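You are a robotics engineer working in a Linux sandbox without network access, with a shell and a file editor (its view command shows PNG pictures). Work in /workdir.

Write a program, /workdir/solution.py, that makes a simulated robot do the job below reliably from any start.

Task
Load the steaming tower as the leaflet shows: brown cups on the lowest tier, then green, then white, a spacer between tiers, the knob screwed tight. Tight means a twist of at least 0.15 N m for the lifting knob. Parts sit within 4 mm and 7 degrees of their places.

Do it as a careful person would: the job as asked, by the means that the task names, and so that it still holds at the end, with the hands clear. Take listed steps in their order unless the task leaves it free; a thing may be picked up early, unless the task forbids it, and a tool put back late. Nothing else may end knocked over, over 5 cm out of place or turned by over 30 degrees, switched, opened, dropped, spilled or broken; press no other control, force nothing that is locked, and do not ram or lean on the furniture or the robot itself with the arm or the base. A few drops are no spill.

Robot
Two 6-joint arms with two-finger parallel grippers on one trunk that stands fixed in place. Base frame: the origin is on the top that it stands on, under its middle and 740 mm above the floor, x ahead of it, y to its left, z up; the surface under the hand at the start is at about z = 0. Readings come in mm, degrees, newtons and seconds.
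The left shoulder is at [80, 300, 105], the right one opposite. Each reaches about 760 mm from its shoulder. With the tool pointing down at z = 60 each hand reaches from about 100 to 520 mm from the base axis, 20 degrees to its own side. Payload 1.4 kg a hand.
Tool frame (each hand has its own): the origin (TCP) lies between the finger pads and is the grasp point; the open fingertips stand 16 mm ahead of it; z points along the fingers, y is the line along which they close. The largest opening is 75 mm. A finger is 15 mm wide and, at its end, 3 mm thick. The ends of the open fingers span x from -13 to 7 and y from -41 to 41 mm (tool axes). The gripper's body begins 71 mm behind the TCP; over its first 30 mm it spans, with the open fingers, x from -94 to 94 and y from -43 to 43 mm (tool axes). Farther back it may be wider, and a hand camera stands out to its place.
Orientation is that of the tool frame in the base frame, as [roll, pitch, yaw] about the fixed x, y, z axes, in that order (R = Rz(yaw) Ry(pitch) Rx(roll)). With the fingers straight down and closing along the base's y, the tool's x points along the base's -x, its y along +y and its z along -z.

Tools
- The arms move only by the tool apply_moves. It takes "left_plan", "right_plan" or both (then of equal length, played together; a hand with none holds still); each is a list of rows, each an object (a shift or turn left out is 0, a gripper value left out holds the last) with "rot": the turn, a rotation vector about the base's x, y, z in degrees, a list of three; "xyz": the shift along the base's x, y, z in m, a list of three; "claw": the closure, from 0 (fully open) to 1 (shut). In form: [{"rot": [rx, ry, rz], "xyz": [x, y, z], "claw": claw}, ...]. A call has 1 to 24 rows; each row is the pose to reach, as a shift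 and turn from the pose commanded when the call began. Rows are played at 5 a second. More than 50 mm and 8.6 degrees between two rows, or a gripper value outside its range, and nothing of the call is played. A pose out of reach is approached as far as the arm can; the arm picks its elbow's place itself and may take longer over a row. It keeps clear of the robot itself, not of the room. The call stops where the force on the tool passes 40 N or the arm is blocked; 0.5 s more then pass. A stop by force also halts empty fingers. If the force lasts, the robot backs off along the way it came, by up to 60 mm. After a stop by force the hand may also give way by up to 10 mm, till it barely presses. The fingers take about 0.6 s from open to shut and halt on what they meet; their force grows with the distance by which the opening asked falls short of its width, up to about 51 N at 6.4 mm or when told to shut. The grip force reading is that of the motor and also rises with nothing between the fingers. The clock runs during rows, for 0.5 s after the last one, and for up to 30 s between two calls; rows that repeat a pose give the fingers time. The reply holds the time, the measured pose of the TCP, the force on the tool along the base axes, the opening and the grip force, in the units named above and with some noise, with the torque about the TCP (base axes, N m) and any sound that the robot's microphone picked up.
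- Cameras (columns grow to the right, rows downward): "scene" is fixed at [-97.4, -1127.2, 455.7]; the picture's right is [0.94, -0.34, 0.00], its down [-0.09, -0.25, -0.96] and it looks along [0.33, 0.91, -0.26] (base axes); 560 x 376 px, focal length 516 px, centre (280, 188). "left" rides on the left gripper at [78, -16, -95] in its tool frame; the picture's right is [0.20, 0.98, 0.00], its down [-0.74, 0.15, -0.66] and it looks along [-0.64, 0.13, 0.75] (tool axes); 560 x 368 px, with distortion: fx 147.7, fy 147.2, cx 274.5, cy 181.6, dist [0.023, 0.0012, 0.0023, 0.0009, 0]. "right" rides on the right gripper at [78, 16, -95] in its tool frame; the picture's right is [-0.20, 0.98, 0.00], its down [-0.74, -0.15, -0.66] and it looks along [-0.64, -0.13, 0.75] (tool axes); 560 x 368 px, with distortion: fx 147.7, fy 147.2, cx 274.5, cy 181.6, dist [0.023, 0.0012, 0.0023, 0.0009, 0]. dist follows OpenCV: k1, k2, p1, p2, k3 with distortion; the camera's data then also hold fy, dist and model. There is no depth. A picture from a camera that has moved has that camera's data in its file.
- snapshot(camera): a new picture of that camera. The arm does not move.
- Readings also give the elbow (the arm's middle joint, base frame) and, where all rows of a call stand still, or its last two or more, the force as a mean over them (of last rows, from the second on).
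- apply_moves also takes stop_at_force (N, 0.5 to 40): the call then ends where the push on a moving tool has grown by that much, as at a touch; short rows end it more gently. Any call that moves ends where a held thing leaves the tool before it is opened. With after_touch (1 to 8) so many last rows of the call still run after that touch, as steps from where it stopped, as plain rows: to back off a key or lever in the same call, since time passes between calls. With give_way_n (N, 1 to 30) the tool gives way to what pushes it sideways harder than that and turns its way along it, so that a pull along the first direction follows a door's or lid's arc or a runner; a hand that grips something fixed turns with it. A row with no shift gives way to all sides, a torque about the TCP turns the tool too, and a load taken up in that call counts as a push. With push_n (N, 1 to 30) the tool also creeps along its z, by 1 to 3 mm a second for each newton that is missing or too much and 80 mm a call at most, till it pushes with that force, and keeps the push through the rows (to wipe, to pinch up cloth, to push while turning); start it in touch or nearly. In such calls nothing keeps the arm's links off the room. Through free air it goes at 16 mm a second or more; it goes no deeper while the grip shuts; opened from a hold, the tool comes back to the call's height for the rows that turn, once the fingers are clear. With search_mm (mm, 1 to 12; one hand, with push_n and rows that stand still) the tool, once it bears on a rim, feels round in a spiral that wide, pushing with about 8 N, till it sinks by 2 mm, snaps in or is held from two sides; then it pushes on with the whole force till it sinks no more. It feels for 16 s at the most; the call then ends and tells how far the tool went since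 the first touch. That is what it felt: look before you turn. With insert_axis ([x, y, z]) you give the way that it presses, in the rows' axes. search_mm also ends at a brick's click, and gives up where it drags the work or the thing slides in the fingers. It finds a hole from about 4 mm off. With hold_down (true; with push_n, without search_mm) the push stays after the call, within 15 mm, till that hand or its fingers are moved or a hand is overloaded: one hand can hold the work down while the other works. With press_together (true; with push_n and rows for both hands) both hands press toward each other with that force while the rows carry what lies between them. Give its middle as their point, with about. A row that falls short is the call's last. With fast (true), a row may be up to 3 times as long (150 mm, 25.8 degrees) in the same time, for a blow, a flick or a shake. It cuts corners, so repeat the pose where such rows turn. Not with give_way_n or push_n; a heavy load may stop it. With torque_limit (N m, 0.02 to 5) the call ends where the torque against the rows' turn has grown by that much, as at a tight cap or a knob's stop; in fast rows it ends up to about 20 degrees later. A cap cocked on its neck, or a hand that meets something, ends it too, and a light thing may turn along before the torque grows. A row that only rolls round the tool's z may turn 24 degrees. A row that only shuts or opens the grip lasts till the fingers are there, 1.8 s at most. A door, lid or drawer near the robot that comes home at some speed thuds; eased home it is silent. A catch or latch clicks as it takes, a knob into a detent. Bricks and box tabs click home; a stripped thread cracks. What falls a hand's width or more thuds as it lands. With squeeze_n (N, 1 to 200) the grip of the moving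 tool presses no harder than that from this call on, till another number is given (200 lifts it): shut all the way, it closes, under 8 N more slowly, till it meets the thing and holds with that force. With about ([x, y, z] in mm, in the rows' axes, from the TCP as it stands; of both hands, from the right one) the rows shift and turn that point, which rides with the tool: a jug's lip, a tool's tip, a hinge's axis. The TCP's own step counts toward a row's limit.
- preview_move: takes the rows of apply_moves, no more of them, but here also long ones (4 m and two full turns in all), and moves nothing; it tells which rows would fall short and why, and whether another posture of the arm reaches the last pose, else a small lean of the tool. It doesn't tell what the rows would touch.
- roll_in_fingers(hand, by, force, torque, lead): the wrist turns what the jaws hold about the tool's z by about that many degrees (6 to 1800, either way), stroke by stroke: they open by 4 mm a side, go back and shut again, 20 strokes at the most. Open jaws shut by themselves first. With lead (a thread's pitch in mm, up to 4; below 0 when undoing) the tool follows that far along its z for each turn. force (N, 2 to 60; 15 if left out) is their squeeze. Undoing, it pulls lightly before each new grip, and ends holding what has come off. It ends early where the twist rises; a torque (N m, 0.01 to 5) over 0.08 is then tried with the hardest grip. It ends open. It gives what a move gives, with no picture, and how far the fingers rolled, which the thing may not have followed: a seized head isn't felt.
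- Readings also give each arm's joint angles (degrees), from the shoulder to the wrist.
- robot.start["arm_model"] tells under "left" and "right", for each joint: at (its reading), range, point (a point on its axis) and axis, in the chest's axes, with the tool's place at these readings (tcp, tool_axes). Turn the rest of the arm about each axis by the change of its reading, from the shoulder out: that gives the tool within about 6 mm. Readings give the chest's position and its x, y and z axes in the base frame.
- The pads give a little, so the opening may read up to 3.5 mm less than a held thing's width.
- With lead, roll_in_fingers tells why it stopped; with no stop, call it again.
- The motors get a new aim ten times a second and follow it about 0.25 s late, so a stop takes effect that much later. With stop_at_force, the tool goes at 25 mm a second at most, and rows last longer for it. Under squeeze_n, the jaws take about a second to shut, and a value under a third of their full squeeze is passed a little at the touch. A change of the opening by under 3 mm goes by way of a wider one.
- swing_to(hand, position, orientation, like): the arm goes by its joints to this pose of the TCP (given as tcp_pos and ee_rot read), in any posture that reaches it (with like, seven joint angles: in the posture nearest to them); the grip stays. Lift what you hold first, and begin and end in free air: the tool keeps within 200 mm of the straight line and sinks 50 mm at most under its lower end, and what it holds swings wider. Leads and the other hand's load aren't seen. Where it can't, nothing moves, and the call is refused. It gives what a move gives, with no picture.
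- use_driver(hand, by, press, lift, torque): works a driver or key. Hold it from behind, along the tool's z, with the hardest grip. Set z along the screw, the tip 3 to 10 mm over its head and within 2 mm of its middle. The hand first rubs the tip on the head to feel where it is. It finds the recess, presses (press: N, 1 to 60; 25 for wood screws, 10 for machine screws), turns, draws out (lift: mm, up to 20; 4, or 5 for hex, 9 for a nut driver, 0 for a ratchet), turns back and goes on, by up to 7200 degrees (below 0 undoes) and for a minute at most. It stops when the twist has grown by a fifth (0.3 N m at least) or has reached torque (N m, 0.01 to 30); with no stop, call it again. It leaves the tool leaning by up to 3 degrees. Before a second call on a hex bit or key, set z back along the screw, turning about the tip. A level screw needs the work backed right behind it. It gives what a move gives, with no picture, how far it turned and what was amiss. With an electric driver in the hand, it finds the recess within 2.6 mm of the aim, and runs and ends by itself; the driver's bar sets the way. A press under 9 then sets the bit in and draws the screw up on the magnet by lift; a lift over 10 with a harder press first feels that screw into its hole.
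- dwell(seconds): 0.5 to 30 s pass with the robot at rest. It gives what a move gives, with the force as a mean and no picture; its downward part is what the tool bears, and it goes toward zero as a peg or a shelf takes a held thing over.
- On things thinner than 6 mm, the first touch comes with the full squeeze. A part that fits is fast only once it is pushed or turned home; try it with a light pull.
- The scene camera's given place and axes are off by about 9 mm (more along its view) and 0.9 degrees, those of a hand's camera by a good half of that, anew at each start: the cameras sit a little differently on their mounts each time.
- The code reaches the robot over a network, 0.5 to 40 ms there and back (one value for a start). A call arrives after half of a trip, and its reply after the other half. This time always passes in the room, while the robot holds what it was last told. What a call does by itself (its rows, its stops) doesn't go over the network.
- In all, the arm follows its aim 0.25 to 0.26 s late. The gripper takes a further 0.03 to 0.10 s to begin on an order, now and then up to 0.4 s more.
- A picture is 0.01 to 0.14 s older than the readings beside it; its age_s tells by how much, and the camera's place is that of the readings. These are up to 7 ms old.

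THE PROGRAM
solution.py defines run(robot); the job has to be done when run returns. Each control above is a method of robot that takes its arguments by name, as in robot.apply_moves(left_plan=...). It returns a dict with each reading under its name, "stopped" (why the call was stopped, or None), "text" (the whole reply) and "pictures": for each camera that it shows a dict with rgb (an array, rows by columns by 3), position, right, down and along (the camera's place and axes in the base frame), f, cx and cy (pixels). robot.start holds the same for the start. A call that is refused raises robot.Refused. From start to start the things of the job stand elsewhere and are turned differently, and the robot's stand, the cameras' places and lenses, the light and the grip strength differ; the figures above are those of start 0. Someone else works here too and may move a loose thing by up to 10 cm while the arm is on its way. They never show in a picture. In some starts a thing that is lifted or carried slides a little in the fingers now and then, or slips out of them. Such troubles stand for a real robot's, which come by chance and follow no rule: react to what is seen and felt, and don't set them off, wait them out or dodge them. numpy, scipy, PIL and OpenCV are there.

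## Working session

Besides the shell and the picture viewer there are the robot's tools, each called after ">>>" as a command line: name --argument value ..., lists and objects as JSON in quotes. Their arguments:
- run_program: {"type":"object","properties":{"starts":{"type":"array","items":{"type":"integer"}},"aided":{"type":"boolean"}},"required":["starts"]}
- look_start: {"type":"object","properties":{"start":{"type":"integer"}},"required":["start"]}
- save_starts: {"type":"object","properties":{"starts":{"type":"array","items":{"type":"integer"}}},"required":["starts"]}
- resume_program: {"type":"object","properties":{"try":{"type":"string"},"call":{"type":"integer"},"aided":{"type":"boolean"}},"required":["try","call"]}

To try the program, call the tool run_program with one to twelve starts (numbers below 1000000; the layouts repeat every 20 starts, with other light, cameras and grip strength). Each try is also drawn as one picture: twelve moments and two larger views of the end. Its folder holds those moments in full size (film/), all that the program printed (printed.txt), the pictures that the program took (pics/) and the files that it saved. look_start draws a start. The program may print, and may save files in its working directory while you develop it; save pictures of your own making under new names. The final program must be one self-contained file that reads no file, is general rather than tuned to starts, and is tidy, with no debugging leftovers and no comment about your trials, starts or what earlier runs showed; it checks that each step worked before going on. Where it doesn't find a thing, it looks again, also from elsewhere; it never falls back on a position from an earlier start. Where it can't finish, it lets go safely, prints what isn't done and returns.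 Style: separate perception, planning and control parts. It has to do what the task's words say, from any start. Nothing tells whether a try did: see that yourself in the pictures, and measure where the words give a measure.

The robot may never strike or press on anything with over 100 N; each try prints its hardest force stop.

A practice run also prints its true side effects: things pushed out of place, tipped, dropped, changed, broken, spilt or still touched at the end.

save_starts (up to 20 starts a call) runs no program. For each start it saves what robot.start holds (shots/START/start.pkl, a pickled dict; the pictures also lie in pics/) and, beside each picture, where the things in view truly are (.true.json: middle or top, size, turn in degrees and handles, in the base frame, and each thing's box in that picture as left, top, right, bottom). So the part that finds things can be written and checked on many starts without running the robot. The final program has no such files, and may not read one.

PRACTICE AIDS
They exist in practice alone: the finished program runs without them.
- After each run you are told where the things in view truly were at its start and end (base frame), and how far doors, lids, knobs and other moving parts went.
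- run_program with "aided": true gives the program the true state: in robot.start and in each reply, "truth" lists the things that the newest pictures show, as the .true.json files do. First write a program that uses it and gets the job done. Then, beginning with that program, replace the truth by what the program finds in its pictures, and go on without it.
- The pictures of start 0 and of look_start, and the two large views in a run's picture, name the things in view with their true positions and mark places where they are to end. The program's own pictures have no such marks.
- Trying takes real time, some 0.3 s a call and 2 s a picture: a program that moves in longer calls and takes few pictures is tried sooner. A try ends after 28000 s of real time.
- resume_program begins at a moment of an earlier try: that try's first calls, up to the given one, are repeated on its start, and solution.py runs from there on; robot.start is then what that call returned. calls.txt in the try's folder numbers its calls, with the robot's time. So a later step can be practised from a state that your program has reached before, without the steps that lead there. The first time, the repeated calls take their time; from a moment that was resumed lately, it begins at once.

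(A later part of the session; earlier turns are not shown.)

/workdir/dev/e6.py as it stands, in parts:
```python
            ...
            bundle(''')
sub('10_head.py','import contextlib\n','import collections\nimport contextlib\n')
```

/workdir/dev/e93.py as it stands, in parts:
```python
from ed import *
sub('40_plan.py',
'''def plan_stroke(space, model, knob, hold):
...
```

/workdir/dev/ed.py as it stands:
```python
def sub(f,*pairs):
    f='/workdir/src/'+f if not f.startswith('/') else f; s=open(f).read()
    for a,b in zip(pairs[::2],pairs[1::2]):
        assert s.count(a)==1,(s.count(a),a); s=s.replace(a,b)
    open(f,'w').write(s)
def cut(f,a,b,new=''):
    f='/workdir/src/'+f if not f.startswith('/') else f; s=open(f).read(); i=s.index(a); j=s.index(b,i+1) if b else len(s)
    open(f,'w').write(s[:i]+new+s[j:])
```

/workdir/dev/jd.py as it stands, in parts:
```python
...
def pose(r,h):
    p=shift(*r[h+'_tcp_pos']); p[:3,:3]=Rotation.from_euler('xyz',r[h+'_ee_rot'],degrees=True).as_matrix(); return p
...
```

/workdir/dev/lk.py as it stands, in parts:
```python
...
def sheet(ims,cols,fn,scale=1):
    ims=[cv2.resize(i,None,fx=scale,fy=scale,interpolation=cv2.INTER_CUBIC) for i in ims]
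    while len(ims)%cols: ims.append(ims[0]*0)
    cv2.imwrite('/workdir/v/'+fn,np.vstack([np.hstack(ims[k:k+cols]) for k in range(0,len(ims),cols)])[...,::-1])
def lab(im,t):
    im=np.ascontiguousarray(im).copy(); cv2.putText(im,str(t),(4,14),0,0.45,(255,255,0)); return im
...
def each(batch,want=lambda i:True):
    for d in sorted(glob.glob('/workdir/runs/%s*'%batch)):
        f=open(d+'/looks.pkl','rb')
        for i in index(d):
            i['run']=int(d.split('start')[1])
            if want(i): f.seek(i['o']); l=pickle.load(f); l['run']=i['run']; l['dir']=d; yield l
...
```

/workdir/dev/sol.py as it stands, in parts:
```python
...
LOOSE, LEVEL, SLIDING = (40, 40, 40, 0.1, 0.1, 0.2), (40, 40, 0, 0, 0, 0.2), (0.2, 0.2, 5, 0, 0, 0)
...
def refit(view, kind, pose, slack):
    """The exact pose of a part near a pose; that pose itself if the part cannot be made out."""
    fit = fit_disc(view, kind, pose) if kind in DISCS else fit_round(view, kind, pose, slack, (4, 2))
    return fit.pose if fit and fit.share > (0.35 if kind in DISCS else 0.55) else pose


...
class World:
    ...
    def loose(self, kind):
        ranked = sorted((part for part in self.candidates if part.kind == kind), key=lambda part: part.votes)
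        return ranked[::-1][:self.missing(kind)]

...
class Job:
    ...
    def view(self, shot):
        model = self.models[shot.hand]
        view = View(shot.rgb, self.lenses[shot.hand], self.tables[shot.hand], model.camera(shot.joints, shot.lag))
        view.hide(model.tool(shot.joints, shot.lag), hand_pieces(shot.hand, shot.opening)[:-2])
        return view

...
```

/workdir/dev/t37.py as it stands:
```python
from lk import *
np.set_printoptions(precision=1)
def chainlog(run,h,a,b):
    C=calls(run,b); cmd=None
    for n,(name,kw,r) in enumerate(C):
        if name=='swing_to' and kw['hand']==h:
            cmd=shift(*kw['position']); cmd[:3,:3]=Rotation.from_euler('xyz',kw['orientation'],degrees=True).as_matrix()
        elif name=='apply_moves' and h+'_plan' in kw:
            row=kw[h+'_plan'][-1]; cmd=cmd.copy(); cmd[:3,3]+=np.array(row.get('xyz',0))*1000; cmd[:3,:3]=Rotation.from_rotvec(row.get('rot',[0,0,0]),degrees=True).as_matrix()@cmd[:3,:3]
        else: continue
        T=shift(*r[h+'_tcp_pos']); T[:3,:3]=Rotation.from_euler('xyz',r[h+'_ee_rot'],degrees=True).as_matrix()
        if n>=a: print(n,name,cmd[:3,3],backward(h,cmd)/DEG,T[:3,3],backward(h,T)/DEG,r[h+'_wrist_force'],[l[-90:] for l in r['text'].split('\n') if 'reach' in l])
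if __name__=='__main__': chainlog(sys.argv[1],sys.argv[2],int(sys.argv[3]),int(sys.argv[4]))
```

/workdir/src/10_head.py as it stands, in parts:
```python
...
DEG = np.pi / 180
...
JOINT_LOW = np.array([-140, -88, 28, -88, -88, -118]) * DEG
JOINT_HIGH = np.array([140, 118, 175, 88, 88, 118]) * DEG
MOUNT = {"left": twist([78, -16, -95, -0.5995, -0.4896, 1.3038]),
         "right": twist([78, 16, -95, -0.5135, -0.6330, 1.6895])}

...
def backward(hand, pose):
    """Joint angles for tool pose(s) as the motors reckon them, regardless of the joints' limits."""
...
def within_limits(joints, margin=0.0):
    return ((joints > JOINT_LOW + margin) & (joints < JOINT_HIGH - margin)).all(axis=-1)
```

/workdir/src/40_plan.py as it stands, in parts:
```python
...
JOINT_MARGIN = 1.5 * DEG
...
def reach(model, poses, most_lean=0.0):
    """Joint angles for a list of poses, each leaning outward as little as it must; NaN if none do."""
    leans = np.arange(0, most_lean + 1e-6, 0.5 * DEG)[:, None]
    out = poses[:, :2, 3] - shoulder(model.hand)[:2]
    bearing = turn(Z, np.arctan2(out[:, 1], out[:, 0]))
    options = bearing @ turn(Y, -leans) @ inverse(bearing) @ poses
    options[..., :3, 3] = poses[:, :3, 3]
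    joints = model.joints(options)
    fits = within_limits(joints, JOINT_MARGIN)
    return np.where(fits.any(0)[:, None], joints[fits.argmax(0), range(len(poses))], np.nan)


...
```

```bash
cd /workdir/dev; python - <<'E'
from ed import *
sub('40_plan.py','''    fits = within_limits(joints, JOINT_MARGIN)
''','''    fits = within_limits(joints, JOINT_MARGIN) & (abs(backward(model.hand, options)[..., 3:]) < WRIST_STOPS).all(-1)
''')
sub('10_head.py','''JOINT_HIGH = np.array([140, 118, 175, 88, 88, 118]) * DEG
''','''JOINT_HIGH = np.array([140, 118, 175, 88, 88, 118]) * DEG
WRIST_STOPS = np.array([90, 90, 119]) * DEG     # in true angles, whatever the motors read
''')
E
python build.py; python t37.py 021_start235 right 218 236;  python t37.py 021_start235 right 678 682; sed -n 132,160p ../runs/021_start235/log.txt | cut -c1-150; sed -n 190,232p ../runs/021_start238/log.txt | cut -c1-150
```

```text
218 apply_moves [ 364.1 -151.5   77. ] [28.1 23.7 86.6 68.4  3.2 -3.7] [ 364.3 -149.    81.4] [28.2 23.6 85.7 69.1  2.8 -3.1] [0.4, 0.3, 0.8] []
219 apply_moves [ 367.1 -151.   110.9] [27.9 24.7 77.5 77.1  3.1 -3.9] [ 364.7 -149.9  110.7] [28.  23.6 79.  76.1  2.8 -3.4] [-4.3, -2.0, -1.8] []
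221 apply_moves [ 293.7 -359.3  169.3] [-14.8   1.3  92.8  83.9   4.1  18.5] [ 296.5 -356.8  168.7] [-14.3   2.7  91.6  84.8   3.5  18. ] [2.6, -0.2, 1.5] []
222 apply_moves [ 132.6 -393.    67.3] [-56.4 -27.6 138.   68.    4.7  31.3] [ 135.1 -392.4   73.7] [-56.2 -26.7 136.2  69.7   4.2  31.8] [1.7, -1.0, 1.4] ["can: row 12 (row 12: the arm would meet the robot's body; short by 4.0 mm and 0.0 degrees)"]
223 swing_to [ 135.3 -392.9   74.4] [-56.2 -26.9 136.1  69.7   4.2  31.8] [ 136.1 -392.9   73.4] [-56.2 -26.6 136.2  69.4   4.   31.9] [0.3, 0.5, -0.1] []
224 apply_moves [ 135.3 -392.9   74.4] [-56.2 -26.9 136.1  69.7   4.2  31.8] [ 136.  -393.    73.4] [-56.2 -26.6 136.2  69.4   4.   31.8] [1.3, 0.1, -0.8] []
226 apply_moves [ 132.2 -391.8   41. ] [-57.2 -25.  142.9  61.8   4.   30.7] [ 136.1 -393.1   73.4] [-56.2 -26.6 136.2  69.4   4.   31.8] [0.2, 0.6, -0.7] [" can: row 1 (row 1: the arm would meet the robot's body; short by 10.0 mm and 1.0 degrees)"]
227 swing_to [ 136.3 -393.6   74.2] [-56.2 -26.9 136.1  69.4   4.1  31.9] [ 136.3 -393.    73.4] [-56.1 -26.6 136.2  69.4   4.   31.9] [0.1, -0.7, 0.0] []
228 apply_moves [ 132.8 -391.5   41.1] [-57.1 -25.  142.9  61.8   3.8  30.8] [ 136.4 -393.1   73.3] [-56.  -26.6 136.2  69.3   4.1  32. ] [0.4, 0.5, -0.1] [" can: row 1 (row 1: the arm would meet the robot's body; short by 10.0 mm and 1.0 degrees)"]
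229 swing_to [ 136.6 -393.6   74.1] [-56.  -26.9 136.1  69.3   4.2  32. ] [ 136.4 -393.    73.4] [-56.  -26.7 136.2  69.4   4.1  31.9] [0.6, -0.4, -0.2] []
230 apply_moves [ 132.1 -392.    41. ] [-57.1 -25.  142.9  61.8   4.2  30.8] [ 136.5 -393.    73.4] [-56.  -26.6 136.2  69.4   4.1  32. ] [1.0, -0.1, 0.2] [" can: row 1 (row 1: the arm would meet the robot's body; short by 10.0 mm and 1.0 degrees)"]
231 swing_to [ 136.7 -393.5   74.2] [-56.  -26.9 136.1  69.4   4.2  32. ] [ 136.5 -392.9   73.4] [-55.9 -26.7 136.2  69.4   4.1  32. ] [0.1, -1.2, -0.3] []
232 apply_moves [ 132.1 -392.    41. ] [-57.1 -25.  142.9  61.8   4.2  30.8] [ 136.5 -393.    73.4] [-56.  -26.6 136.2  69.4   4.1  32. ] [-0.2, 0.4, 0.4] [" can: row 1 (row 1: the arm would meet the robot's body; short by 10.0 mm and 1.0 degrees)"]
233 swing_to [ 136.7 -393.5   74.2] [-56.  -26.9 136.1  69.4   4.2  32. ] [ 136.5 -392.9   73.4] [-55.9 -26.7 136.2  69.4   4.1  32. ] [0.3, -0.9, -1.1] []
234 apply_moves [ 137.4 -394.6   83.1] [-56.  -26.9 134.   71.3   4.2  32. ] [ 136.8 -393.1   78.7] [-55.9 -26.6 135.   70.6   4.   31.9] [-0.3, 0.0, -1.0] []
236 apply_moves [ 276.7 -397.    80.4] [-18.3   0.6 114.2  63.5   3.1 -20.1] [ 267.4 -396.3   80. ] [-18.7  -0.3 115.4  64.3   3.5 -19.4] [-1.3, 0.1, -0.8] []
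678 apply_moves [ 312.7 -149.6  143.5] [23.5  2.  98.  77.8  2.4 92.1] [ 314.7 -149.8  145.3] [23.8  3.  96.5 78.4  3.3 89.3] [1.6, -0.2, 2.9] []
679 apply_moves [ 307.7 -151.7  143.2] [23.6  1.2 98.9 79.1  2.4 97.2] [ 314.4 -149.8  145.4] [23.9  2.2 97.2 78.6  3.3 94.4] [2.4, 1.1, 3.1] []
680 apply_moves [ 307.7 -151.7  143.2] [23.6  1.2 98.9 79.1  2.4 97.2] [ 314.6 -149.6  145.3] [24.   2.2 97.3 78.5  3.4 94.2] [0.6, 0.0, 0.1] ["1 (row 1: the arm can't take that pose from this posture; short by 0.0 mm and 3.0 degrees)"]
681 swing_to [ 313.7 -148.7  146.2] [24.2  1.9 97.4 78.4  3.4 94.1] [ 314.1 -149.1  145.4] [24.1  2.2 97.3 78.5  3.4 94.2] [-1.4, -1.0, -0.9] []
[213 312]   glide z100.7 miss [-0.2  0.3  0.9] [ 0.1  0.3 -0.1] F [-0.1  0.3  0.3] w 51.0
[214 313]   glide z88.7 miss [-1.  -0.   0.5] [0.1 0.4 0.3] F [0.8 0.6 0.5] w 51.0
[215 314]   glide z88.7 miss [-0.9 -0.1  0.4] [-0.1  0.3 -0. ] F [-0.7 -0.3 -0.5] w 51.0
[216 315]   glide z80.7 miss [0.1 0.3 1. ] [0. 0. 0.] F [1.2 0.7 0.4] w 51.0
[217 315]   hold [-0.5  0.1  4.6] d [0.  0.1 0.2] [-0.  0.  0.] w 51.0
[219 318]   glide z112.9 miss [ 0.1 -0.3 -2.2] [-0.   0.3  0.1] F [-2.9 -1.4 -1.3] w 64.3
[220 318]   track 32 [ 0.1 -0.1 -0.9]
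[220 318] PLACED green cup [('bean c', 1.9, 3.4, 20.0, -76.0, 0), ('pandan', 0.9, 3.4, 62.0, 142.0, 2)]
[220 318] PLAN green cup right cost 11 [ 141.5 -390.5] tilt 0 seat [-50.   0.  57.] spot None
[225 328]   track 0 [0. 0. 0.]
[227 329]   glide z47.5 miss [ 1.1  0.3 27.7] [ 0.  -0.1 -0.1] F 0 w 69.8
[229 331]   glide z47.5 miss [ 1.1  0.2 27.7] [-0.1 -0.1  0. ] F 0 w 69.8
[231 332]   glide z47.5 miss [ 1.2  0.3 27.7] [-0.1 -0.1 -0. ] F 0 w 69.8
[233 334]   glide z47.5 miss [ 1.2  0.3 27.7] [-0.1 -0.1 -0. ] F 0 w 69.8
[233 334] HITCH in pick the hand does not get to its place
[233 334] RECOVER
[234 335]   glide z80.0 miss [ 0.3 -0.2  0.5] [ 0.1 -0.   0.1] F [-0.7  0.1 -1.3] w 69.8
[235 335]   track 0 [0. 0. 0.]
[235 335] PLAN green cup right cost 11 [ 451.2 -212.5] tilt 0 seat [ 0. 50. 57.] spot None
[238 344]   track 23 [-1.4  0.9 -0.3]
[240 345]   track 26 [1.3 0.4 0.5]
[241 347]   glide z47.5 miss [-1.8 -0.8 -0.6] [-0.   0.4 -0.1] F [ 0.2 -0.6  0.9] w 69.8
[242 348]   glide z31.5 miss [-0.2  0.3  0.2] [ 0.1  0.1 -0.2] F [ 0.2 -0.4  1. ] w 69.8
[244 350]   closed 51.3 10.0
[246 352]   glide z74.8 miss [ 1.1  0.8 -1.3] [-0. -0. -0.] F [ 0.2 -0.2 -2.1] w 51.3
[247 352]   hold [-0.1  0.   3.6] d [ 0.1  0.  -0.1] [ 0.  0. -0.] w 51.3
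[249 355]   hold [-0.   0.   3.5] d [ 0.1  0.  -0.1] [-0.  0. -0.] w 51.3
[249 355]   track 33 [ 0.6 -0.9 -0.1]
[251 358]   hold [-0.   0.1  3.5] d [-0.   0.1 -0. ] [-0.  0.  0.] w 51.3
[286 428]   glide z101.4 miss [-0.8 -1.5 -2. ] [0.3 0.7 0.1] F [ 1.4  0.5 -1.2] w 51.3
[287 429]   glide z101.4 miss [-0.5 -0.3 -0.9] [0.4 0.5 0.1] F [ 2.   0.3 -0.9] w 51.3
[288 430]   glide z89.4 miss [2.4 0.5 0.8] [ 0.6 -0.2 -0.2] F [ 2.9  1.  -0. ] w 51.3
[289 432]   glide z89.4 miss [-0.4 -0.7  0.4] [-0.1  0.3  0.1] F [ 0.7  0.  -1. ] w 51.3
[290 433]   glide z81.4 miss [1.4 0.2 1.8] [ 0.3 -0.2  0.1] F [3.  0.9 0.4] w 51.3
[291 433]   hold [-0.1 -0.2  5.3] d [ 0.1 -0.  -0.1] [-0.  0. -0.] w 51.3
[293 436]   glide z113.3 miss [0.5 0.5 1.2] [0.2 0.2 0.1] F [-3.9 -1.7 -1.2] w 64.2
[294 436]   track 69 [-0.2 -0.1  0.2]
[294 436] PLACED green cup [('bean c', 1.5, 0.0, 20.0, -86.0, 0), ('pandan', 0.5, 0.0, 63.0, 165.0, 0)]
[294 436] PLAN spacer right cost 3 [144.8  97.5] tilt 5 seat [ 0.   0.  82.7] spot None
[298 449]   track 0 [0. 0. 0.]
[299 450]   glide z45.9 miss [-2.   0.7 -0.4] [0.7 0.4 0.2] F [1.  4.1 0.5] w 43.0
[300 452]   glide z45.9 miss [-0.5 -0.1 -0.9] [ 0.5 -0.5  0.2] F [0.3 1.1 0.1] w 43.0
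[301 453]   glide z29.9 miss [-0.3 -1.9 -0.1] [-1.6 -0.1  0.2] F [-0.5 -3.2 -0. ] w 43.0
[302 454]   glide z29.9 miss [ 0.1 -0.3 -0.2] [-1.2 -0.1  0.2] F [-0.2 -1.1 -0.1] w 43.0
[304 456]   closed 0.0 39.1
[304 456] HITCH in pick the fingers missed the spacer
[304 456] RECOVER
[306 460]   glide z80.0 miss [ 0.2 -0.2  1.6] [ 0.3 -0.2 -0.1] F [ 0.3 -0.6 -1.5] w 33.9
[307 460]   track 0 [0. 0. 0.]
[307 460] SEARCH spacer [1]
[309 464]   track 32 [ 6.1 -3.3 -0.6]
[311 467]   track 0 [0. 0. 0.]
[313 471]   track 0 [0. 0. 0.]
[313 471] INSPECTED [171.7 177.   26. ] 3
[313 471] FOUND None
[313 471] PLAN spacer right cost 5 [171. 177.] tilt 20 seat [ 0.   0.  82.7] spot None
[316 476]   track 0 [0. 0. 0.]
[317 478]   glide z45.1 miss [0.1 2.  2.5] [ 0.9 -0.2  0. ] F [1.1 5.2 0.7] w 42.0
[318 479]   glide z45.1 miss [ 0.8 -0.3  1.5] [ 0.5 -0.2  0.4] F [-0.2 -1.   0.4] w 42.0
[319 481]   glide z29.1 miss [-1.  -1.6  2.6] [-1.1  0.7  0.2] F [-0.9 -2.8 -0.3] w 42.0
[320 482]   glide z29.1 miss [-0.4  0.7  0.8] [-0.8  0.5  0.2] F [-0.6 -3.3  0.1] w 42.0
[322 483]   glide z29.1 miss [-0.5 -0.2  1.2] [-0.9  0.1  0. ] F [ 0.  -0.8  0.1] w 42.0
[323 485]   closed 20.8 28.4
[325 487]   glide z75.4 miss [ 0.3 -1.5 -3.3] [-0.6 -0.1 -0.1] F [-0.6 -4.2 -1.7] w 20.8
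[326 487]   hold [-2.6  0.   5.5] d [-0.  0.  0.] [-0.  0. -0.] w 20.8
[328 490]   hold [-2.6 -0.   5.5] d [-0. -0.  0.] [-0.  0. -0.] w 20.8
[328 490]   track 45 [-3.4  3.2  0.5]
[330 492]   hold [-2.6 -0.   5.5] d [-0. -0.  0.] [ 0. -0. -0.] w 20.8
[330 492]   track 61 [0.3 0.7 0. ]
[331 494]   glide z167.8 miss [ 1.8 -0.5 -0.5] [-0.3 -0.2  0.5] F [2.  2.5 1.3] w 20.8
[332 495]   glide z167.8 miss [0.3 0.3 0.1] [0.2 0.2 0. ] F [1.7 1.5 0.5] w 20.8
[333 497]   nod -35.1 moved [  4.4   4.1 -36.1] F [-0.9 -0.4 -0.6]
```

```bash
cd /workdir; cat src/20_view.py
```

```text
# ======================================================================================
# Perception: pictures
# ======================================================================================

# Colours as (log red/green, log blue/green), in a picture balanced on the table top.
TABLE = (-0.2, -0.07)
# The colour, and its spread, of a part's wall and of a cup's filling and topping.
GREY = ((0, 0), 0.09)
COLOURS = {"brown cup": (((0.44, -0.42), 0.2), GREY, ((0.12, -0.76), (0.14, 0.25))),
           "green cup": (((-0.47, -0.24), 0.11), ((-0.18, -0.32), (0.08, 0.13)), GREY),
           "white cup": (GREY, GREY, ((0.56, -0.57), 0.18)),
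           "spacer": (GREY,), "knob": (GREY,)}


def tint(rgb):
    logs = np.log(np.maximum(rgb[..., :3], 0) + 0.03)
    return logs[..., ::2] - logs[..., 1:2]


def likeness(tints, colour, spread):
    away = (tints - np.float32(colour)) / np.float32(spread)
    return np.exp(-0.5 * (away[..., 0] ** 2 + away[..., 1] ** 2))


def greyness(tints):
    """0 on the table, 1 on anything grey or warmer."""
    return np.clip(1 + (0.65 * tints[..., 0] + 0.35 * tints[..., 1]) / 0.155, 0, 1)


def bare(rgb):
    """Where the colours are those of the bare table."""
    return (likeness(tint(rgb), TABLE, (0.07, 0.05)) > 0.4) & (rgb[..., 1] > 0.5)


def brightness(rgb):
    return rgb[..., :3] @ np.float32([0.45, 0.35, 0.2])


def table_colour(rgb):
    """The mean colour of the table top: the commonest greenish one in the picture."""
    small = cv2.resize(rgb, None, fx=0.25, fy=0.25, interpolation=cv2.INTER_AREA)
    small = small.reshape(-1, 3).astype(np.float32)
    tints = tint(small / 140)
    weight = likeness(tints, TABLE, 0.06) * (small[:, 1] > 60)
    for spread in (0.04, 0.02, 0.02, 0.02):
        weight = likeness(tints, np.average(tints, 0, weight + 1e-9), spread) * (small[:, 1] > 60)
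    return np.average(small, 0, weight + 1e-9)


def grid(half, step):
    """Points of a level square; columns run along x, rows along y."""
    line = np.arange(-round(half / step), round(half / step) + 1, dtype=np.float32) * step
    x, y = np.meshgrid(line, line)
    return np.dstack([x, y, np.zeros_like(x)])


def ring_mean(image, step, inner, outer):
    radius = norm(grid(outer, step))
    kernel = ((radius >= inner) & (radius <= outer)).astype(np.float32)
    return cv2.filter2D(image.astype(np.float32), -1, kernel / kernel.sum(),
                        borderType=cv2.BORDER_CONSTANT)


def peaks(score, least, apart):
    """Row and column of the local maxima, best first."""
    tops = np.argwhere((score > least) & (score >= cv2.dilate(score, np.ones((apart, apart)))))
    return sorted(map(tuple, tops), key=lambda at: -score[at])


class Lens:
    def __init__(self, picture):
        self.focal = np.array([picture["f"], picture.get("fy", picture["f"])])
        self.centre = np.array([picture["cx"], picture["cy"]]) - 0.5
        self.distortion = picture.get("dist", np.zeros(5))

    def pixels(self, points):
        """Column and row of points in the camera's frame; those behind it land far outside."""
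        depth = np.maximum(points[..., 2], 1e-3)
        x, y = np.clip(points[..., 0] / depth, -9, 9), np.clip(points[..., 1] / depth, -9, 9)
        k1, k2, p1, p2, k3 = self.distortion
        r = x * x + y * y
        gain = 1 + r * (k1 + r * (k2 + r * k3))
        bent = np.stack([x * gain + 2 * p1 * x * y + p2 * (r + 2 * x * x),
                         y * gain + p1 * (r + 2 * y * y) + 2 * p2 * x * y], axis=-1)
        return bent * self.focal + self.centre


class View:
    """A hand camera's picture, balanced on the table, with the pose that it was taken from."""

    def __init__(self, rgb, lens, table, camera):
        balance = np.exp([TABLE[0], 0, TABLE[1]]) / table
        self.image = np.dstack([rgb * balance.astype(np.float32), np.ones(rgb.shape[:2])]).astype(np.float32)
        self.lens, self.camera = lens, camera

    def copy(self):
        return copy.deepcopy(self)

    def pixels(self, frame, points):
        return self.lens.pixels(carry(inverse(self.camera) @ frame, points))

    def eye(self, frame):
        return (inverse(frame) @ self.camera)[:3, 3]

    def sample(self, frame, points, method=cv2.INTER_LINEAR):
        """Colours at a 2-D array of points of a frame, and which of them can be seen."""
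        values = cv2.remap(self.image, self.pixels(frame, points).astype(np.float32), None, method)
        return values[..., :3], values[..., 3] > 0.99

    def paint(self, mask, frame, pieces, value=1):
        """Marks in a mask where convex pieces, given by their corners, appear."""
        for corners in pieces:
            local = carry(inverse(self.camera) @ frame, corners)
            local = local[local[:, 2] > 0.2 * norm(local)]
            if len(local) > 2:
                cv2.fillConvexPoly(mask, cv2.convexHull(self.lens.pixels(local).round().astype(np.int32)), value)

    def cover(self, frame, pieces, windows=()):
        mask = np.zeros(self.image.shape[:2], np.uint8)
        self.paint(mask, frame, pieces)
        self.paint(mask, frame, windows, 0)
        return mask

    def hide(self, frame, pieces, margin=1, windows=()):
        self.image[cv2.dilate(self.cover(frame, pieces, windows), np.ones((2 * margin + 1,) * 2)) > 0, 3] = 0

    def pixel_size(self, frame, points, ways):
        """How far an edge across each way must move to move by one pixel."""
        here = self.pixels(frame, points)
        out = self.pixels(frame, points + ways) - here
        along = self.pixels(frame, points + np.cross([0, 0, 1], ways)) - here
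        return norm(along) / (abs(out[:, 0] * along[:, 1] - out[:, 1] * along[:, 0]) + 1e-9) + 1e-3


@dataclass
class Sighting:
    kind: str
    pose: np.ndarray
    information: np.ndarray     # inverse covariance of a twist of that pose
    share: float                # how much of the part's outline or pattern was found


def adjust(view, frame, points, ways, offsets, slack, blur=0.0, roughness=0.05):
    """Moves a frame so that points of its plane appear shifted by offsets along their ways.

    slack bounds the six parts of the twist, blur a common bias of the offsets in pixels.
    Gives the new frame, its information matrix and which points agree with it."""
    ray = points - view.eye(frame)
    pull = ways - np.outer((ray * ways).sum(1) / ray[:, 2], [0, 0, 1])
    size = view.pixel_size(frame, points, ways)
    noise = 0.25 * size + roughness
    system = np.c_[pull, np.cross(points, pull), size] / noise[:, None]
    wanted = offsets / noise
    prior = np.diag(1 / (np.r_[slack, blur] + 1e-6) ** 2)
    weight = np.ones(len(points))
    for scale in (12, 8, 5, 3, 2, 2, 2):
        normal = system.T @ (system * weight[:, None])
        step = np.linalg.solve(normal + prior, system.T @ (weight * wanted))
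        miss = system @ step - wanted
        weight = 1 / (1 + (miss / scale) ** 2) ** 2
    information = normal[:6, :6] - np.outer(normal[:6, 6], normal[6, :6]) / (normal + prior)[6, 6]
    return frame @ twist(step[:6]), information, abs(miss) < 2.5


def radial_edges(view, frame, points, ways, reach, mix, order=1):
    """Offsets along ways to a colour mix's steepest fall (order 1) or sharpest ridge (order 2),
    where there is one, and where one could be seen."""
    steps = np.linspace(-reach - 1.5, reach + 1.5, 41)
    rgb, seen = view.sample(frame, points[:, None] + steps[:, None] * ways[:, None], cv2.INTER_CUBIC)
    pitch, levels = steps[1] - steps[0], rgb @ np.float32(mix)
    levels -= levels.mean(1, keepdims=True)
    mark = -ndimage.gaussian_filter1d(levels, 0.4 * order / pitch, order=order, mode="nearest")
    rows, best = np.arange(len(points)), mark[:, 1:-1].argmax(1) + 1
    before, top, after = (mark[rows, best + k] for k in (-1, 0, 1))
    offsets = steps[best] + pitch * np.clip(0.5 * (before - after) / (before - 2 * top + after - 1e-9), -1, 1)
    clear = ndimage.minimum_filter1d(seen, int(2 / pitch) | 1)[rows, best]
    strong = top * (view.pixel_size(frame, points, ways) / pitch) ** order > 0.03 / order ** 2
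    return offsets, clear & strong & (abs(offsets) < reach), clear & seen[:, len(steps) // 2]


def outline(eye, circles, ways, choose):
    """Outline of coaxial circles (radius, height) as seen on the plane through the origin."""
    radius, height = np.array(circles, float).T
    scale = eye[2] / (eye[2] - height)
    rims = (np.outer(1 - scale, eye * [1, 1, 0])[:, None] + (scale * radius)[:, None, None] * ways)
    return rims[choose((rims * ways).sum(2), axis=0), np.arange(len(ways))]


@dataclass(frozen=True)
class Outline:
    """The clearest outline of a round part."""
    circles: tuple
    choose: callable        # argmin for the circles' overlap, argmax for their hull
    mix: tuple              # of the colours that marks it
    order: int = 1          # 1 for an edge, 2 for a ridge
    roughness: float = 0.05


OUTLINES = {
    "brown cup": Outline(((24.1, -0.3), (23.0, -2.1)), np.argmin, (0, 0.5, 0.5)),
    "green cup": Outline(((24.0, -0.4), (22.85, -2.3)), np.argmin, (1, 0.5, -0.8)),
    "white cup": Outline(((12.55, -1.7),), np.argmax, (1, 0, -1), roughness=0.9),
    "spacer": Outline(((9.2, -0.5),), np.argmax, (1, 0, 0), order=2),
    "knob": Outline(PROFILE["knob"], np.argmax, (0, -1, 0), roughness=0.3),
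}
RIM_WAYS = compass(48)
LOOSE, LEVEL, SLIDING = (40, 40, 40, 0.1, 0.1, 0.2), (40, 40, 0, 0, 0, 0.2), (0.2, 0.2, 5, 0, 0, 0)


def rim_offsets(view, kind, frame, reach):
    """Points of a round part's outline, their outward ways and how far out they are seen;
    then how many points could have been seen."""
    mark = OUTLINES[kind]
    points = outline(view.eye(frame), mark.circles, RIM_WAYS, mark.choose)
    offsets, found, clear = radial_edges(view, frame, points, RIM_WAYS, reach + 2 * mark.roughness, mark.mix, mark.order)
    return points[found], RIM_WAYS[found], offsets[found], clear.sum()


def fit_round(view, kind, frame, slack=LOOSE, reaches=(5, 3, 2)):
    """Fits a round part's outline, beginning at a rough pose."""
    if view.eye(frame)[2] < 0.25 * norm(view.eye(frame)):
        return None
    for reach in reaches:
        points, ways, offsets, _ = rim_offsets(view, kind, frame, reach)
        if len(points) < 16:
            return None
        frame, information, agree = adjust(view, frame, points, ways, offsets, (*slack[:5], 0), blur=0.4,
                                           roughness=OUTLINES[kind].roughness)
    information[5] = information[:, 5] = 0
    return Sighting(kind, frame, information / 3, agree.sum() / len(RIM_WAYS))


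def find_cups(view, frame, half):
    """Cups whose rims lie near the plane of a frame, within a square around its origin."""
    step, points = 3.0, grid(half, 3.0)
    rgb, seen = view.sample(frame, points)
    tints, lit = tint(rgb), seen & (rgb.max(2) > 0.5)
    cups = []
    for kind in CUPS:
        filling, topping = (likeness(tints, *colour) * lit for colour in COLOURS[kind][1:])
        score = ring_mean(topping, step, 0, 11) * ring_mean(filling, step, 16, 22)
        for at in peaks(score, 0.22, 13)[:8]:
            cup = fit_round(view, kind, frame @ shift(*points[at]))
            if cup and cup.share > 0.65:
                cups.append(cup)
    return cups


def find_spacers(view, frame, half):
    """Spacers: a grey ring round a dark bore, with the table or its mirror image all round."""
    step, points = 1.5, grid(half, 1.5)
    rgb, seen = view.sample(frame, points)
    tints, light = tint(rgb), np.log(rgb[..., 0] + 0.1)
    grey, warm = greyness(tints), tints[..., 0] > 0.07
    ring = ring_mean(light, step, 7.5, 10.5)
    score = (np.clip(ring - ring_mean(light, step, 0, 6), 0, 0.6)
             * np.clip(ring_mean(grey - 2 * warm, step, 7, 10.5) - 1.5 * ring_mean(grey * seen, step, 14, 20), 0, 1)
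             * (ring > ring_mean(light, step, 14, 20) - 0.25) * (ring_mean(seen, step, 0, 12) > 0.99))
    spacers = [fit_round(view, "spacer", frame @ shift(*points[at]), LEVEL, (3, 2))
               for at in peaks(score, 0.08, 15)[:6]]
    return [spacer for spacer in spacers if spacer and spacer.share > 0.6]


def shows_bore(view, frame):
    light = brightness(view.sample(frame, np.array([1.0 * RIM_WAYS, 6.5 * RIM_WAYS]))[0])
    return light[0].mean() < 0.8 * np.percentile(light[1], 25)


def find_knobs(view, frame, half):
    """Upright knobs: a round black head with little else that is black near it."""
    step, points = 2.0, grid(half, 2.0)
    rgb, seen = view.sample(frame @ shift(z=-8), points)
    light = brightness(rgb)
    around = ring_mean(light * seen, step, 26, 40) / (ring_mean(seen, step, 26, 40) + 1e-3)
    black = (light < 0.72 * around) & (norm(tint(rgb)) < 0.25)
    score = ring_mean(black & seen, step, 0, 15) - 2 * ring_mean((light < 0.4) & seen, step, 28, 36)
    knobs = [fit_round(view, "knob", frame @ shift(*points[at]), LEVEL, (6, 4, 3))
             for at in peaks(score, 0.45, 15)[:6]]
    return [knob for knob in knobs if knob and knob.share > 0.7 and not shows_bore(view, knob.pose)]


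def hollowness(light, size):
    """The least and the mean curvature of brightness: both are high on a dark spot of that size."""
    light = light - light.mean(axis=(-2, -1), keepdims=True)
    xx, yy, xy = (size ** 2 * ndimage.gaussian_filter(light, size, order, mode="nearest", axes=(-2, -1))
                  for order in ((0, 2), (2, 0), (1, 1)))
    return (xx + yy) / 2 - np.hypot((xx - yy) / 2, xy), (xx + yy) / 2


def vent_offsets(view, frame, reach):
    """As rim_offsets, for a disc's steam vents; each counts twice, along x and along y."""
    step = 0.5
    window = grid(reach + 5, step)
    side, rim = len(window), 10
    rgb, seen = view.sample(frame, (VENTS[:, None, None] + window).reshape(-1, side, 3))
    light = np.log(brightness(rgb) + 0.06).reshape(-1, side, side)
    hollow, depth = hollowness(light, 1.6 / step)
    clear = ndimage.minimum_filter(seen.reshape(light.shape), (1, 13, 13))
    points, offsets = [], []
    for k, vent in enumerate(VENTS):
        inner = hollow[k, rim:-rim, rim:-rim]
        row, column = np.add(np.unravel_index(inner.argmax(), inner.shape), rim)
        inside = rim < min(row, column) and max(row, column) < side - rim - 1
        if inside and inner.max() > 0.02 and clear[k, row, column]:
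            near = np.s_[row - 3:row + 4, column - 3:column + 4]
            weight = np.maximum(depth[k][near] - 0.6 * depth[k][near].max(), 0)
            points += [vent, vent]
            offsets += list(np.tensordot(weight, window[near][..., :2]) / weight.sum())
    ways = np.tile(np.eye(3)[:2], (len(points) // 2, 1))
    return np.reshape(points, (-1, 3)), ways, np.array(offsets), 2 * clear[:, side // 2, side // 2].sum()


def fit_disc(view, kind, frame, reaches=(6, 4, 2, 1.5), slack=LOOSE):
    """Fits the pattern of steam vents, beginning at a rough pose."""
    for reach in reaches:
        points, ways, offsets, _ = vent_offsets(view, frame, reach)
        if len(points) < 12:
            return None
        frame, information, agree = adjust(view, frame, points, ways, offsets, slack)
    return Sighting(kind, frame, information, agree.reshape(-1, 2).all(1).sum() / len(VENTS))


def disc_template(step, yaw, scale):
    points = grid(100, step) / scale
    template = np.select([norm(points) < RADIUS["tier"], norm(points) < RADIUS["tier"] + 10], [1, -1])
    for hole in carry(turn(Z, yaw), HOLES):
        template[norm(points - hole) < HOLE_RADIUS] = -1
    return (template / abs(template).sum()).astype(np.float32)


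def find_discs(view, frame, half, scales=(0.92, 1.0, 1.08)):
    """Empty discs near the plane of a frame, within a square around its origin."""
    step, points = 4.0, grid(half, 4.0)
    rgb, seen = view.sample(frame, points)
    metal = (np.clip(4 * greyness(tint(rgb)) - 2, -1, 1) * seen).astype(np.float32)
    shapes = list(itertools.product(np.arange(9) * QUARTER / 9, scales))
    scores = np.array([cv2.filter2D(metal, -1, disc_template(step, *shape), borderType=cv2.BORDER_CONSTANT)
                       for shape in shapes])
    discs, eye = [], view.eye(frame)
    for at in peaks(scores.max(0), 0.42, 31)[:4]:
        yaw, scale = shapes[scores[:, at[0], at[1]].argmax()]
        disc = fit_disc(view, "tier", frame @ shift(*(eye + (points[at] - eye) / scale)) @ turn(Z, yaw))
        if disc and disc.share >= 0.45:
            discs.append(disc)
    return discs
```

```bash
cd /workdir/dev; cat > t58.py <<'E'
from lk import *
ims=[]
for l in each('021_start238',lambda i:294<=i['n']<=307):
    j=l['job']; v=j.view(l['shot']); print(l['n'],l['tag'],[(p.pose[:3,3],p.votes) for p in j.world.loose('spacer')],[t['centre'] for t in l['truth'] if t['name'].startswith('tier s')])
    for p in j.world.loose('spacer'):
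        f=refit(v,'spacer',p.pose,LEVEL); print('   refit',f is p.pose,f[:3,3])
    ims.append(lab(l['shot'].rgb,l['n']))
sheet(ims,2,'a.png')
E
python t58.py
```

```text
294 add/transfer/place [(array([144.82,  97.55,  26.  ]), 11)] [[336.0, -55.0, 46.0], [144.0, 96.0, 13.0]]
   refit True [144.82  97.55  26.  ]
298 add/transfer/pick/confirm [(array([144.82,  97.55,  26.  ]), 11)] [[336.0, -55.0, 46.0], [144.0, 96.0, 13.0]]
   refit False [144.18  96.71  26.  ]
303 add/transfer/pick [(array([144.18,  96.7 ,  26.  ]), 12)] [[336.0, -55.0, 46.0], [171.0, 176.0, 13.0]]
   refit True [144.18  96.7   26.  ]
307 recover [] [[336.0, -55.0, 46.0], [171.0, 176.0, 13.0]]
```

View /workdir/v/a.png

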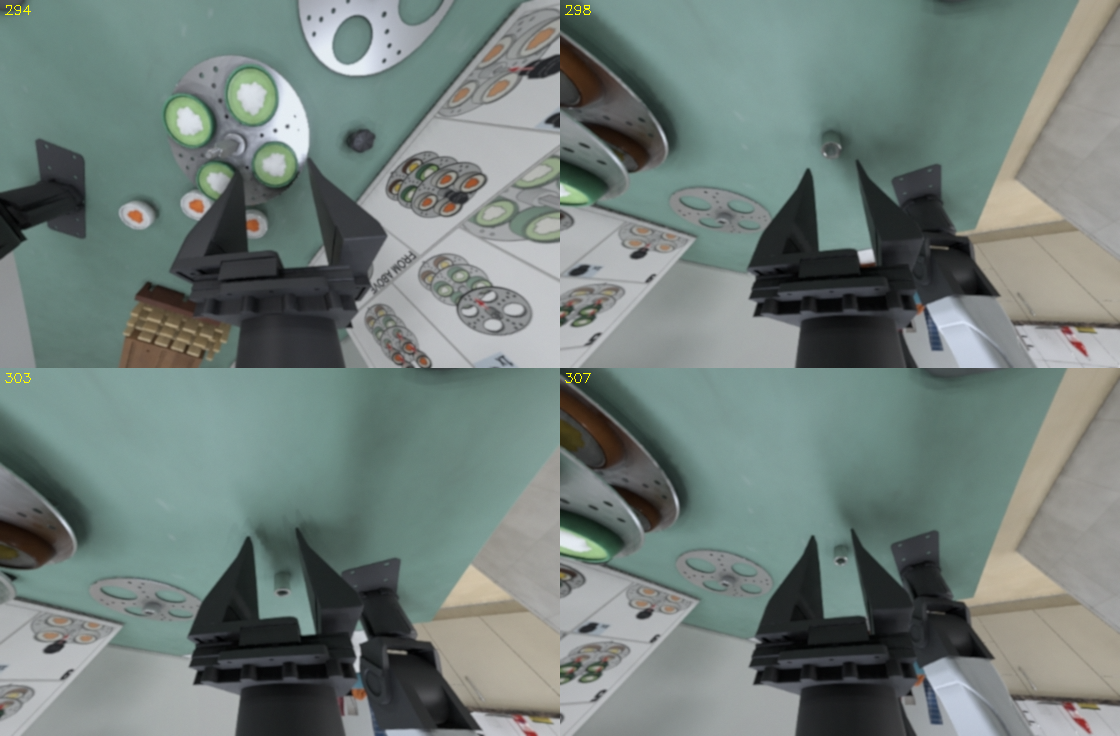

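```bash
cd /workdir/dev; sed -n 138,160p ../runs/021_start233/log.txt | cut -c1-150; echo ...; sed -n 188,222p ../runs/021_start233/log.txt | cut -c1-150; echo; sed -n 166,180p ../runs/021_start228/log.txt | cut -c1-150
```

```text
[228 377]   hold [-2.7  0.2  4.5] d [0.  0.1 0.2] [-0.  0.  0.] w 51.3
[230 380]   glide z112.8 miss [ 0.  -0.3 -1.5] [-0.   0.1 -0.2] F [-1.2 -3.6 -1.3] w 64.4
[231 380]   track 34 [-0.  -0.7  0.9]
[231 380] PLACED green cup [('bean c', -0.1, 0.5, 20.0, -85.0, 0), ('pandan', -1.1, -0.5, 63.0, 89.0, 1)]
[231 380] PLAN green cup right cost 10 [ 334.6 -179.1] tilt 0 seat [ -0. -50.  57.] spot None
[231 380] HITCH in travel no clear way was found
[231 380] RECOVER
[232 393]   glide z170.0 miss [ 0.6  2.2 -0.1] [ 7.6 -1.4 -0. ] F [ 0.2  1.4 -0.4] w 64.4
[233 393]   track 39 [ 1.  1. -0.]
[233 393] PLAN green cup right cost 11 [ 334.6 -179.1] tilt 0 seat [ -0. -50.  57.] spot None
[236 400]   track 0 [0. 0. 0.]
[237 402]   glide z47.5 miss [-0.5  0.3  0.1] [ 0.3  0.1 -0.2] F [-0.2 -0.5  1. ] w 70.2
[238 404]   glide z31.5 miss [-0.2  0.3 -0.2] [ 0.3 -0.1  0.1] F [0.  0.4 1.2] w 70.2
[240 405]   glide z31.5 miss [-0.7  0.6 -0.2] [ 0.4 -0.2 -0. ] F [0.  0.3 0.8] w 70.2
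[241 407]   closed 50.9 13.1
[243 409]   glide z76.0 miss [-0.5 -0.6 -0.8] [-0.   0.2 -0. ] F [-0.3  0.4 -2.4] w 50.9
[244 409]   hold [-1.2 -0.1  5. ] d [ 0.  -0.1 -0. ] [-0.  0. -0.] w 50.9
[246 413]   hold [-1.2  0.   4.9] d [-0.   0.2 -0.1] [-0.  0.  0.] w 50.9
[246 413]   track 36 [-1.9 -0.6 -0.1]
[248 416]   hold [-1.2  0.   5. ] d [0.  0.  0.1] [-0.  0.  0.] w 50.9
[248 416]   track 26 [-0.6  0.7 -0. ]
[249 417]   glide z101.3 miss [-0.   0.9  0.2] [-0.1 -0.1 -0.1] F [-0.4  0.1  1. ] w 50.9
[250 419]   glide z89.3 miss [-0.1 -0.2  0.6] [-0.2 -0.   0.1] F [-0.  -0.1  0.6] w 50.9
...
[290 496]   track 51 [ 1.7  0.5 -0.3]
[291 497]   glide z47.5 miss [-1.  0. -5.] [0.6 0.6 0.1] F [ 3.5 -4.5  0.4] w 69.9
[292 498]   glide z47.5 miss [-0.9  0.5 -4.4] [0.7 0.4 0.1] F [ 1.9 -2.6 -0.6] w 69.9
[293 500]   glide z47.5 miss [-0.5  0.2 -1.9] [0.5 0.2 0. ] F [ 2.5 -3.1 -0.5] w 69.9
[294 501]   glide z31.5 miss [-0.8  0.2  1. ] [ 0.4  0.  -0. ] F [ 0.1 -0.5  1. ] w 69.9
[296 504]   closed 51.1 11.2
[298 506]   glide z77.2 miss [ 0.8  0.6 -0.1] [-0.2 -0.2  0.1] F [-0.2 -0.3 -2.7] w 51.1
[299 506]   hold [-0.4 -0.1  6.3] d [-0.  -0.1 -0. ] [0. 0. 0.] w 51.1
[301 509]   hold [-0.3 -0.1  6.3] d [ 0.  -0.  -0.1] [0. 0. 0.] w 51.1
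[301 509]   track 0 [0. 0. 0.]
[306 523]   hold [-0.3 -0.1  6.1] d [ 0.1  0.1 -0.2] [0. 0. 0.] w 51.1
[306 523]   track 52 [-2.5 -0.8 -0.1]
[308 525]   hold [-0.3 -0.1  6.2] d [-0.  -0.   0.1] [0. 0. 0.] w 51.1
[308 525]   track 54 [-0.3  0.3 -0. ]
[309 526]   glide z102.3 miss [ 1.8 -0.6 -0.1] [-0.1 -0.6  0.3] F [1.  0.4 0.6] w 51.1
[310 527]   glide z102.3 miss [ 0.2 -0.5 -0.3] [ 0.  -0.4 -0.1] F [ 0.5  0.3 -0.4] w 51.1
[311 529]   glide z90.3 miss [ 0.3 -0.3 -0.8] [ 0.2 -0.   0.1] F [-0.4 -0.8  0.4] w 51.1
[312 530]   glide z82.3 miss [ 0.5 -0.   0.2] [ 0.1 -0.2  0.1] F [ 0.5 -0.8  0.7] w 51.1
[313 530]   hold [-0.3 -0.1  6.1] d [ 0.  0. -0.] [0. 0. 0.] w 51.1
[315 533]   glide z114.3 miss [-0.4  0.2  0.9] [-0.1 -0.4 -0. ] F [-0.8 -0.5 -1.7] w 64.0
[316 533]   track 58 [-0.7  0.5  0.5]
[316 533] HITCH in place the green cup is not seen on its seat
[316 533] RECOVER
[317 535]   glide z170.0 miss [-0.3  0.   0.5] [-3.7 -3.2  0.2] F [-0.5 -0.8 -1.5] w 64.0
[318 535]   track 62 [-0.1 -0.   0.2]
[318 535] SEARCH green cup []
[321 543]   track 59 [ 1.3 -0.2 -0.1]
[323 546]   track 57 [ 0.9  0.1 -0.2]
[325 550]   track 67 [-0.6 -0.1  0.5]
[325 550] INSPECTED [182.9 137.3  75.3] 3
[325 550] FOUND None
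[325 550] PLAN spacer left cost 2 [314.4 171.9] tilt 5 seat [ 0.   0.  82.7] spot None
[328 557]   track 18 [ 1.2 -0.9 -0.2]
[330 559]   track 20 [ 0.3 -0.   0. ]
[331 561]   glide z45.9 miss [-0.1  1.   0.3] [ 0.1 -0.  -0.1] F [0.7 0.6 1.3] w 41.6

[262 395]   glide z47.5 miss [ 0.5 -0.6 -0.5] [ 0.4 -0.1  0. ] F [ 4.5 -0.1  0.2] w 70.5
[263 396]   glide z31.5 miss [-0.5  0.1  0.5] [ 0.6 -0.1  0.1] F [ 3.8 -0.1  0.6] w 70.5
[265 399]   closed 51.0 9.8
[267 401]   glide z75.0 miss [-1.2 -0.1 -2.1] [-0.   0.3  0. ] F [-5.3 -0.  -2.3] w 51.0
[268 401]   hold [ 0.6 -0.4  3.8] d [ 0.3 -0.4 -0.4] [-0.  0. -0.] w 51.0
[268 401] HITCH in travel no clear way was found
[268 401] RECOVER
[269 408]   glide z80.0 miss [-1.8  0.6 -2.4] [-0.1  0.2  0. ] F [ 0.4 -0.3 -1.7] w 51.0
[272 417]   hold [ 0.4 -0.7  5.5] d [-0.2 -0.3  1.7] [-0.  0. -0.] w 50.9
[272 417]   track 0 [0. 0. 0.]
[274 420]   glide z37.3 miss [1.3 0.9 0.3] [ 0.4 -0.  -0. ] F [ 0.5 -0.2  0.4] w 50.9
[275 422]   glide z30.3 miss [ 0.   0.1 -0.1] [0.  1.  0.1] F [-1.  -0.8  0.8] w 50.9
[277 424]   glide z70.1 miss [0.9 0.  2.1] [ 0.6 -1.3  0.2] F [ 0.4 -0.1 -1.6] w 64.1
[278 424]   track 0 [0. 0. 0.]
[278 424] SETDOWN [ 359.9 -180.1   26.2] 1 [('pandan', 0.1, 1.1, 13.0, -79.0, 0)]
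```

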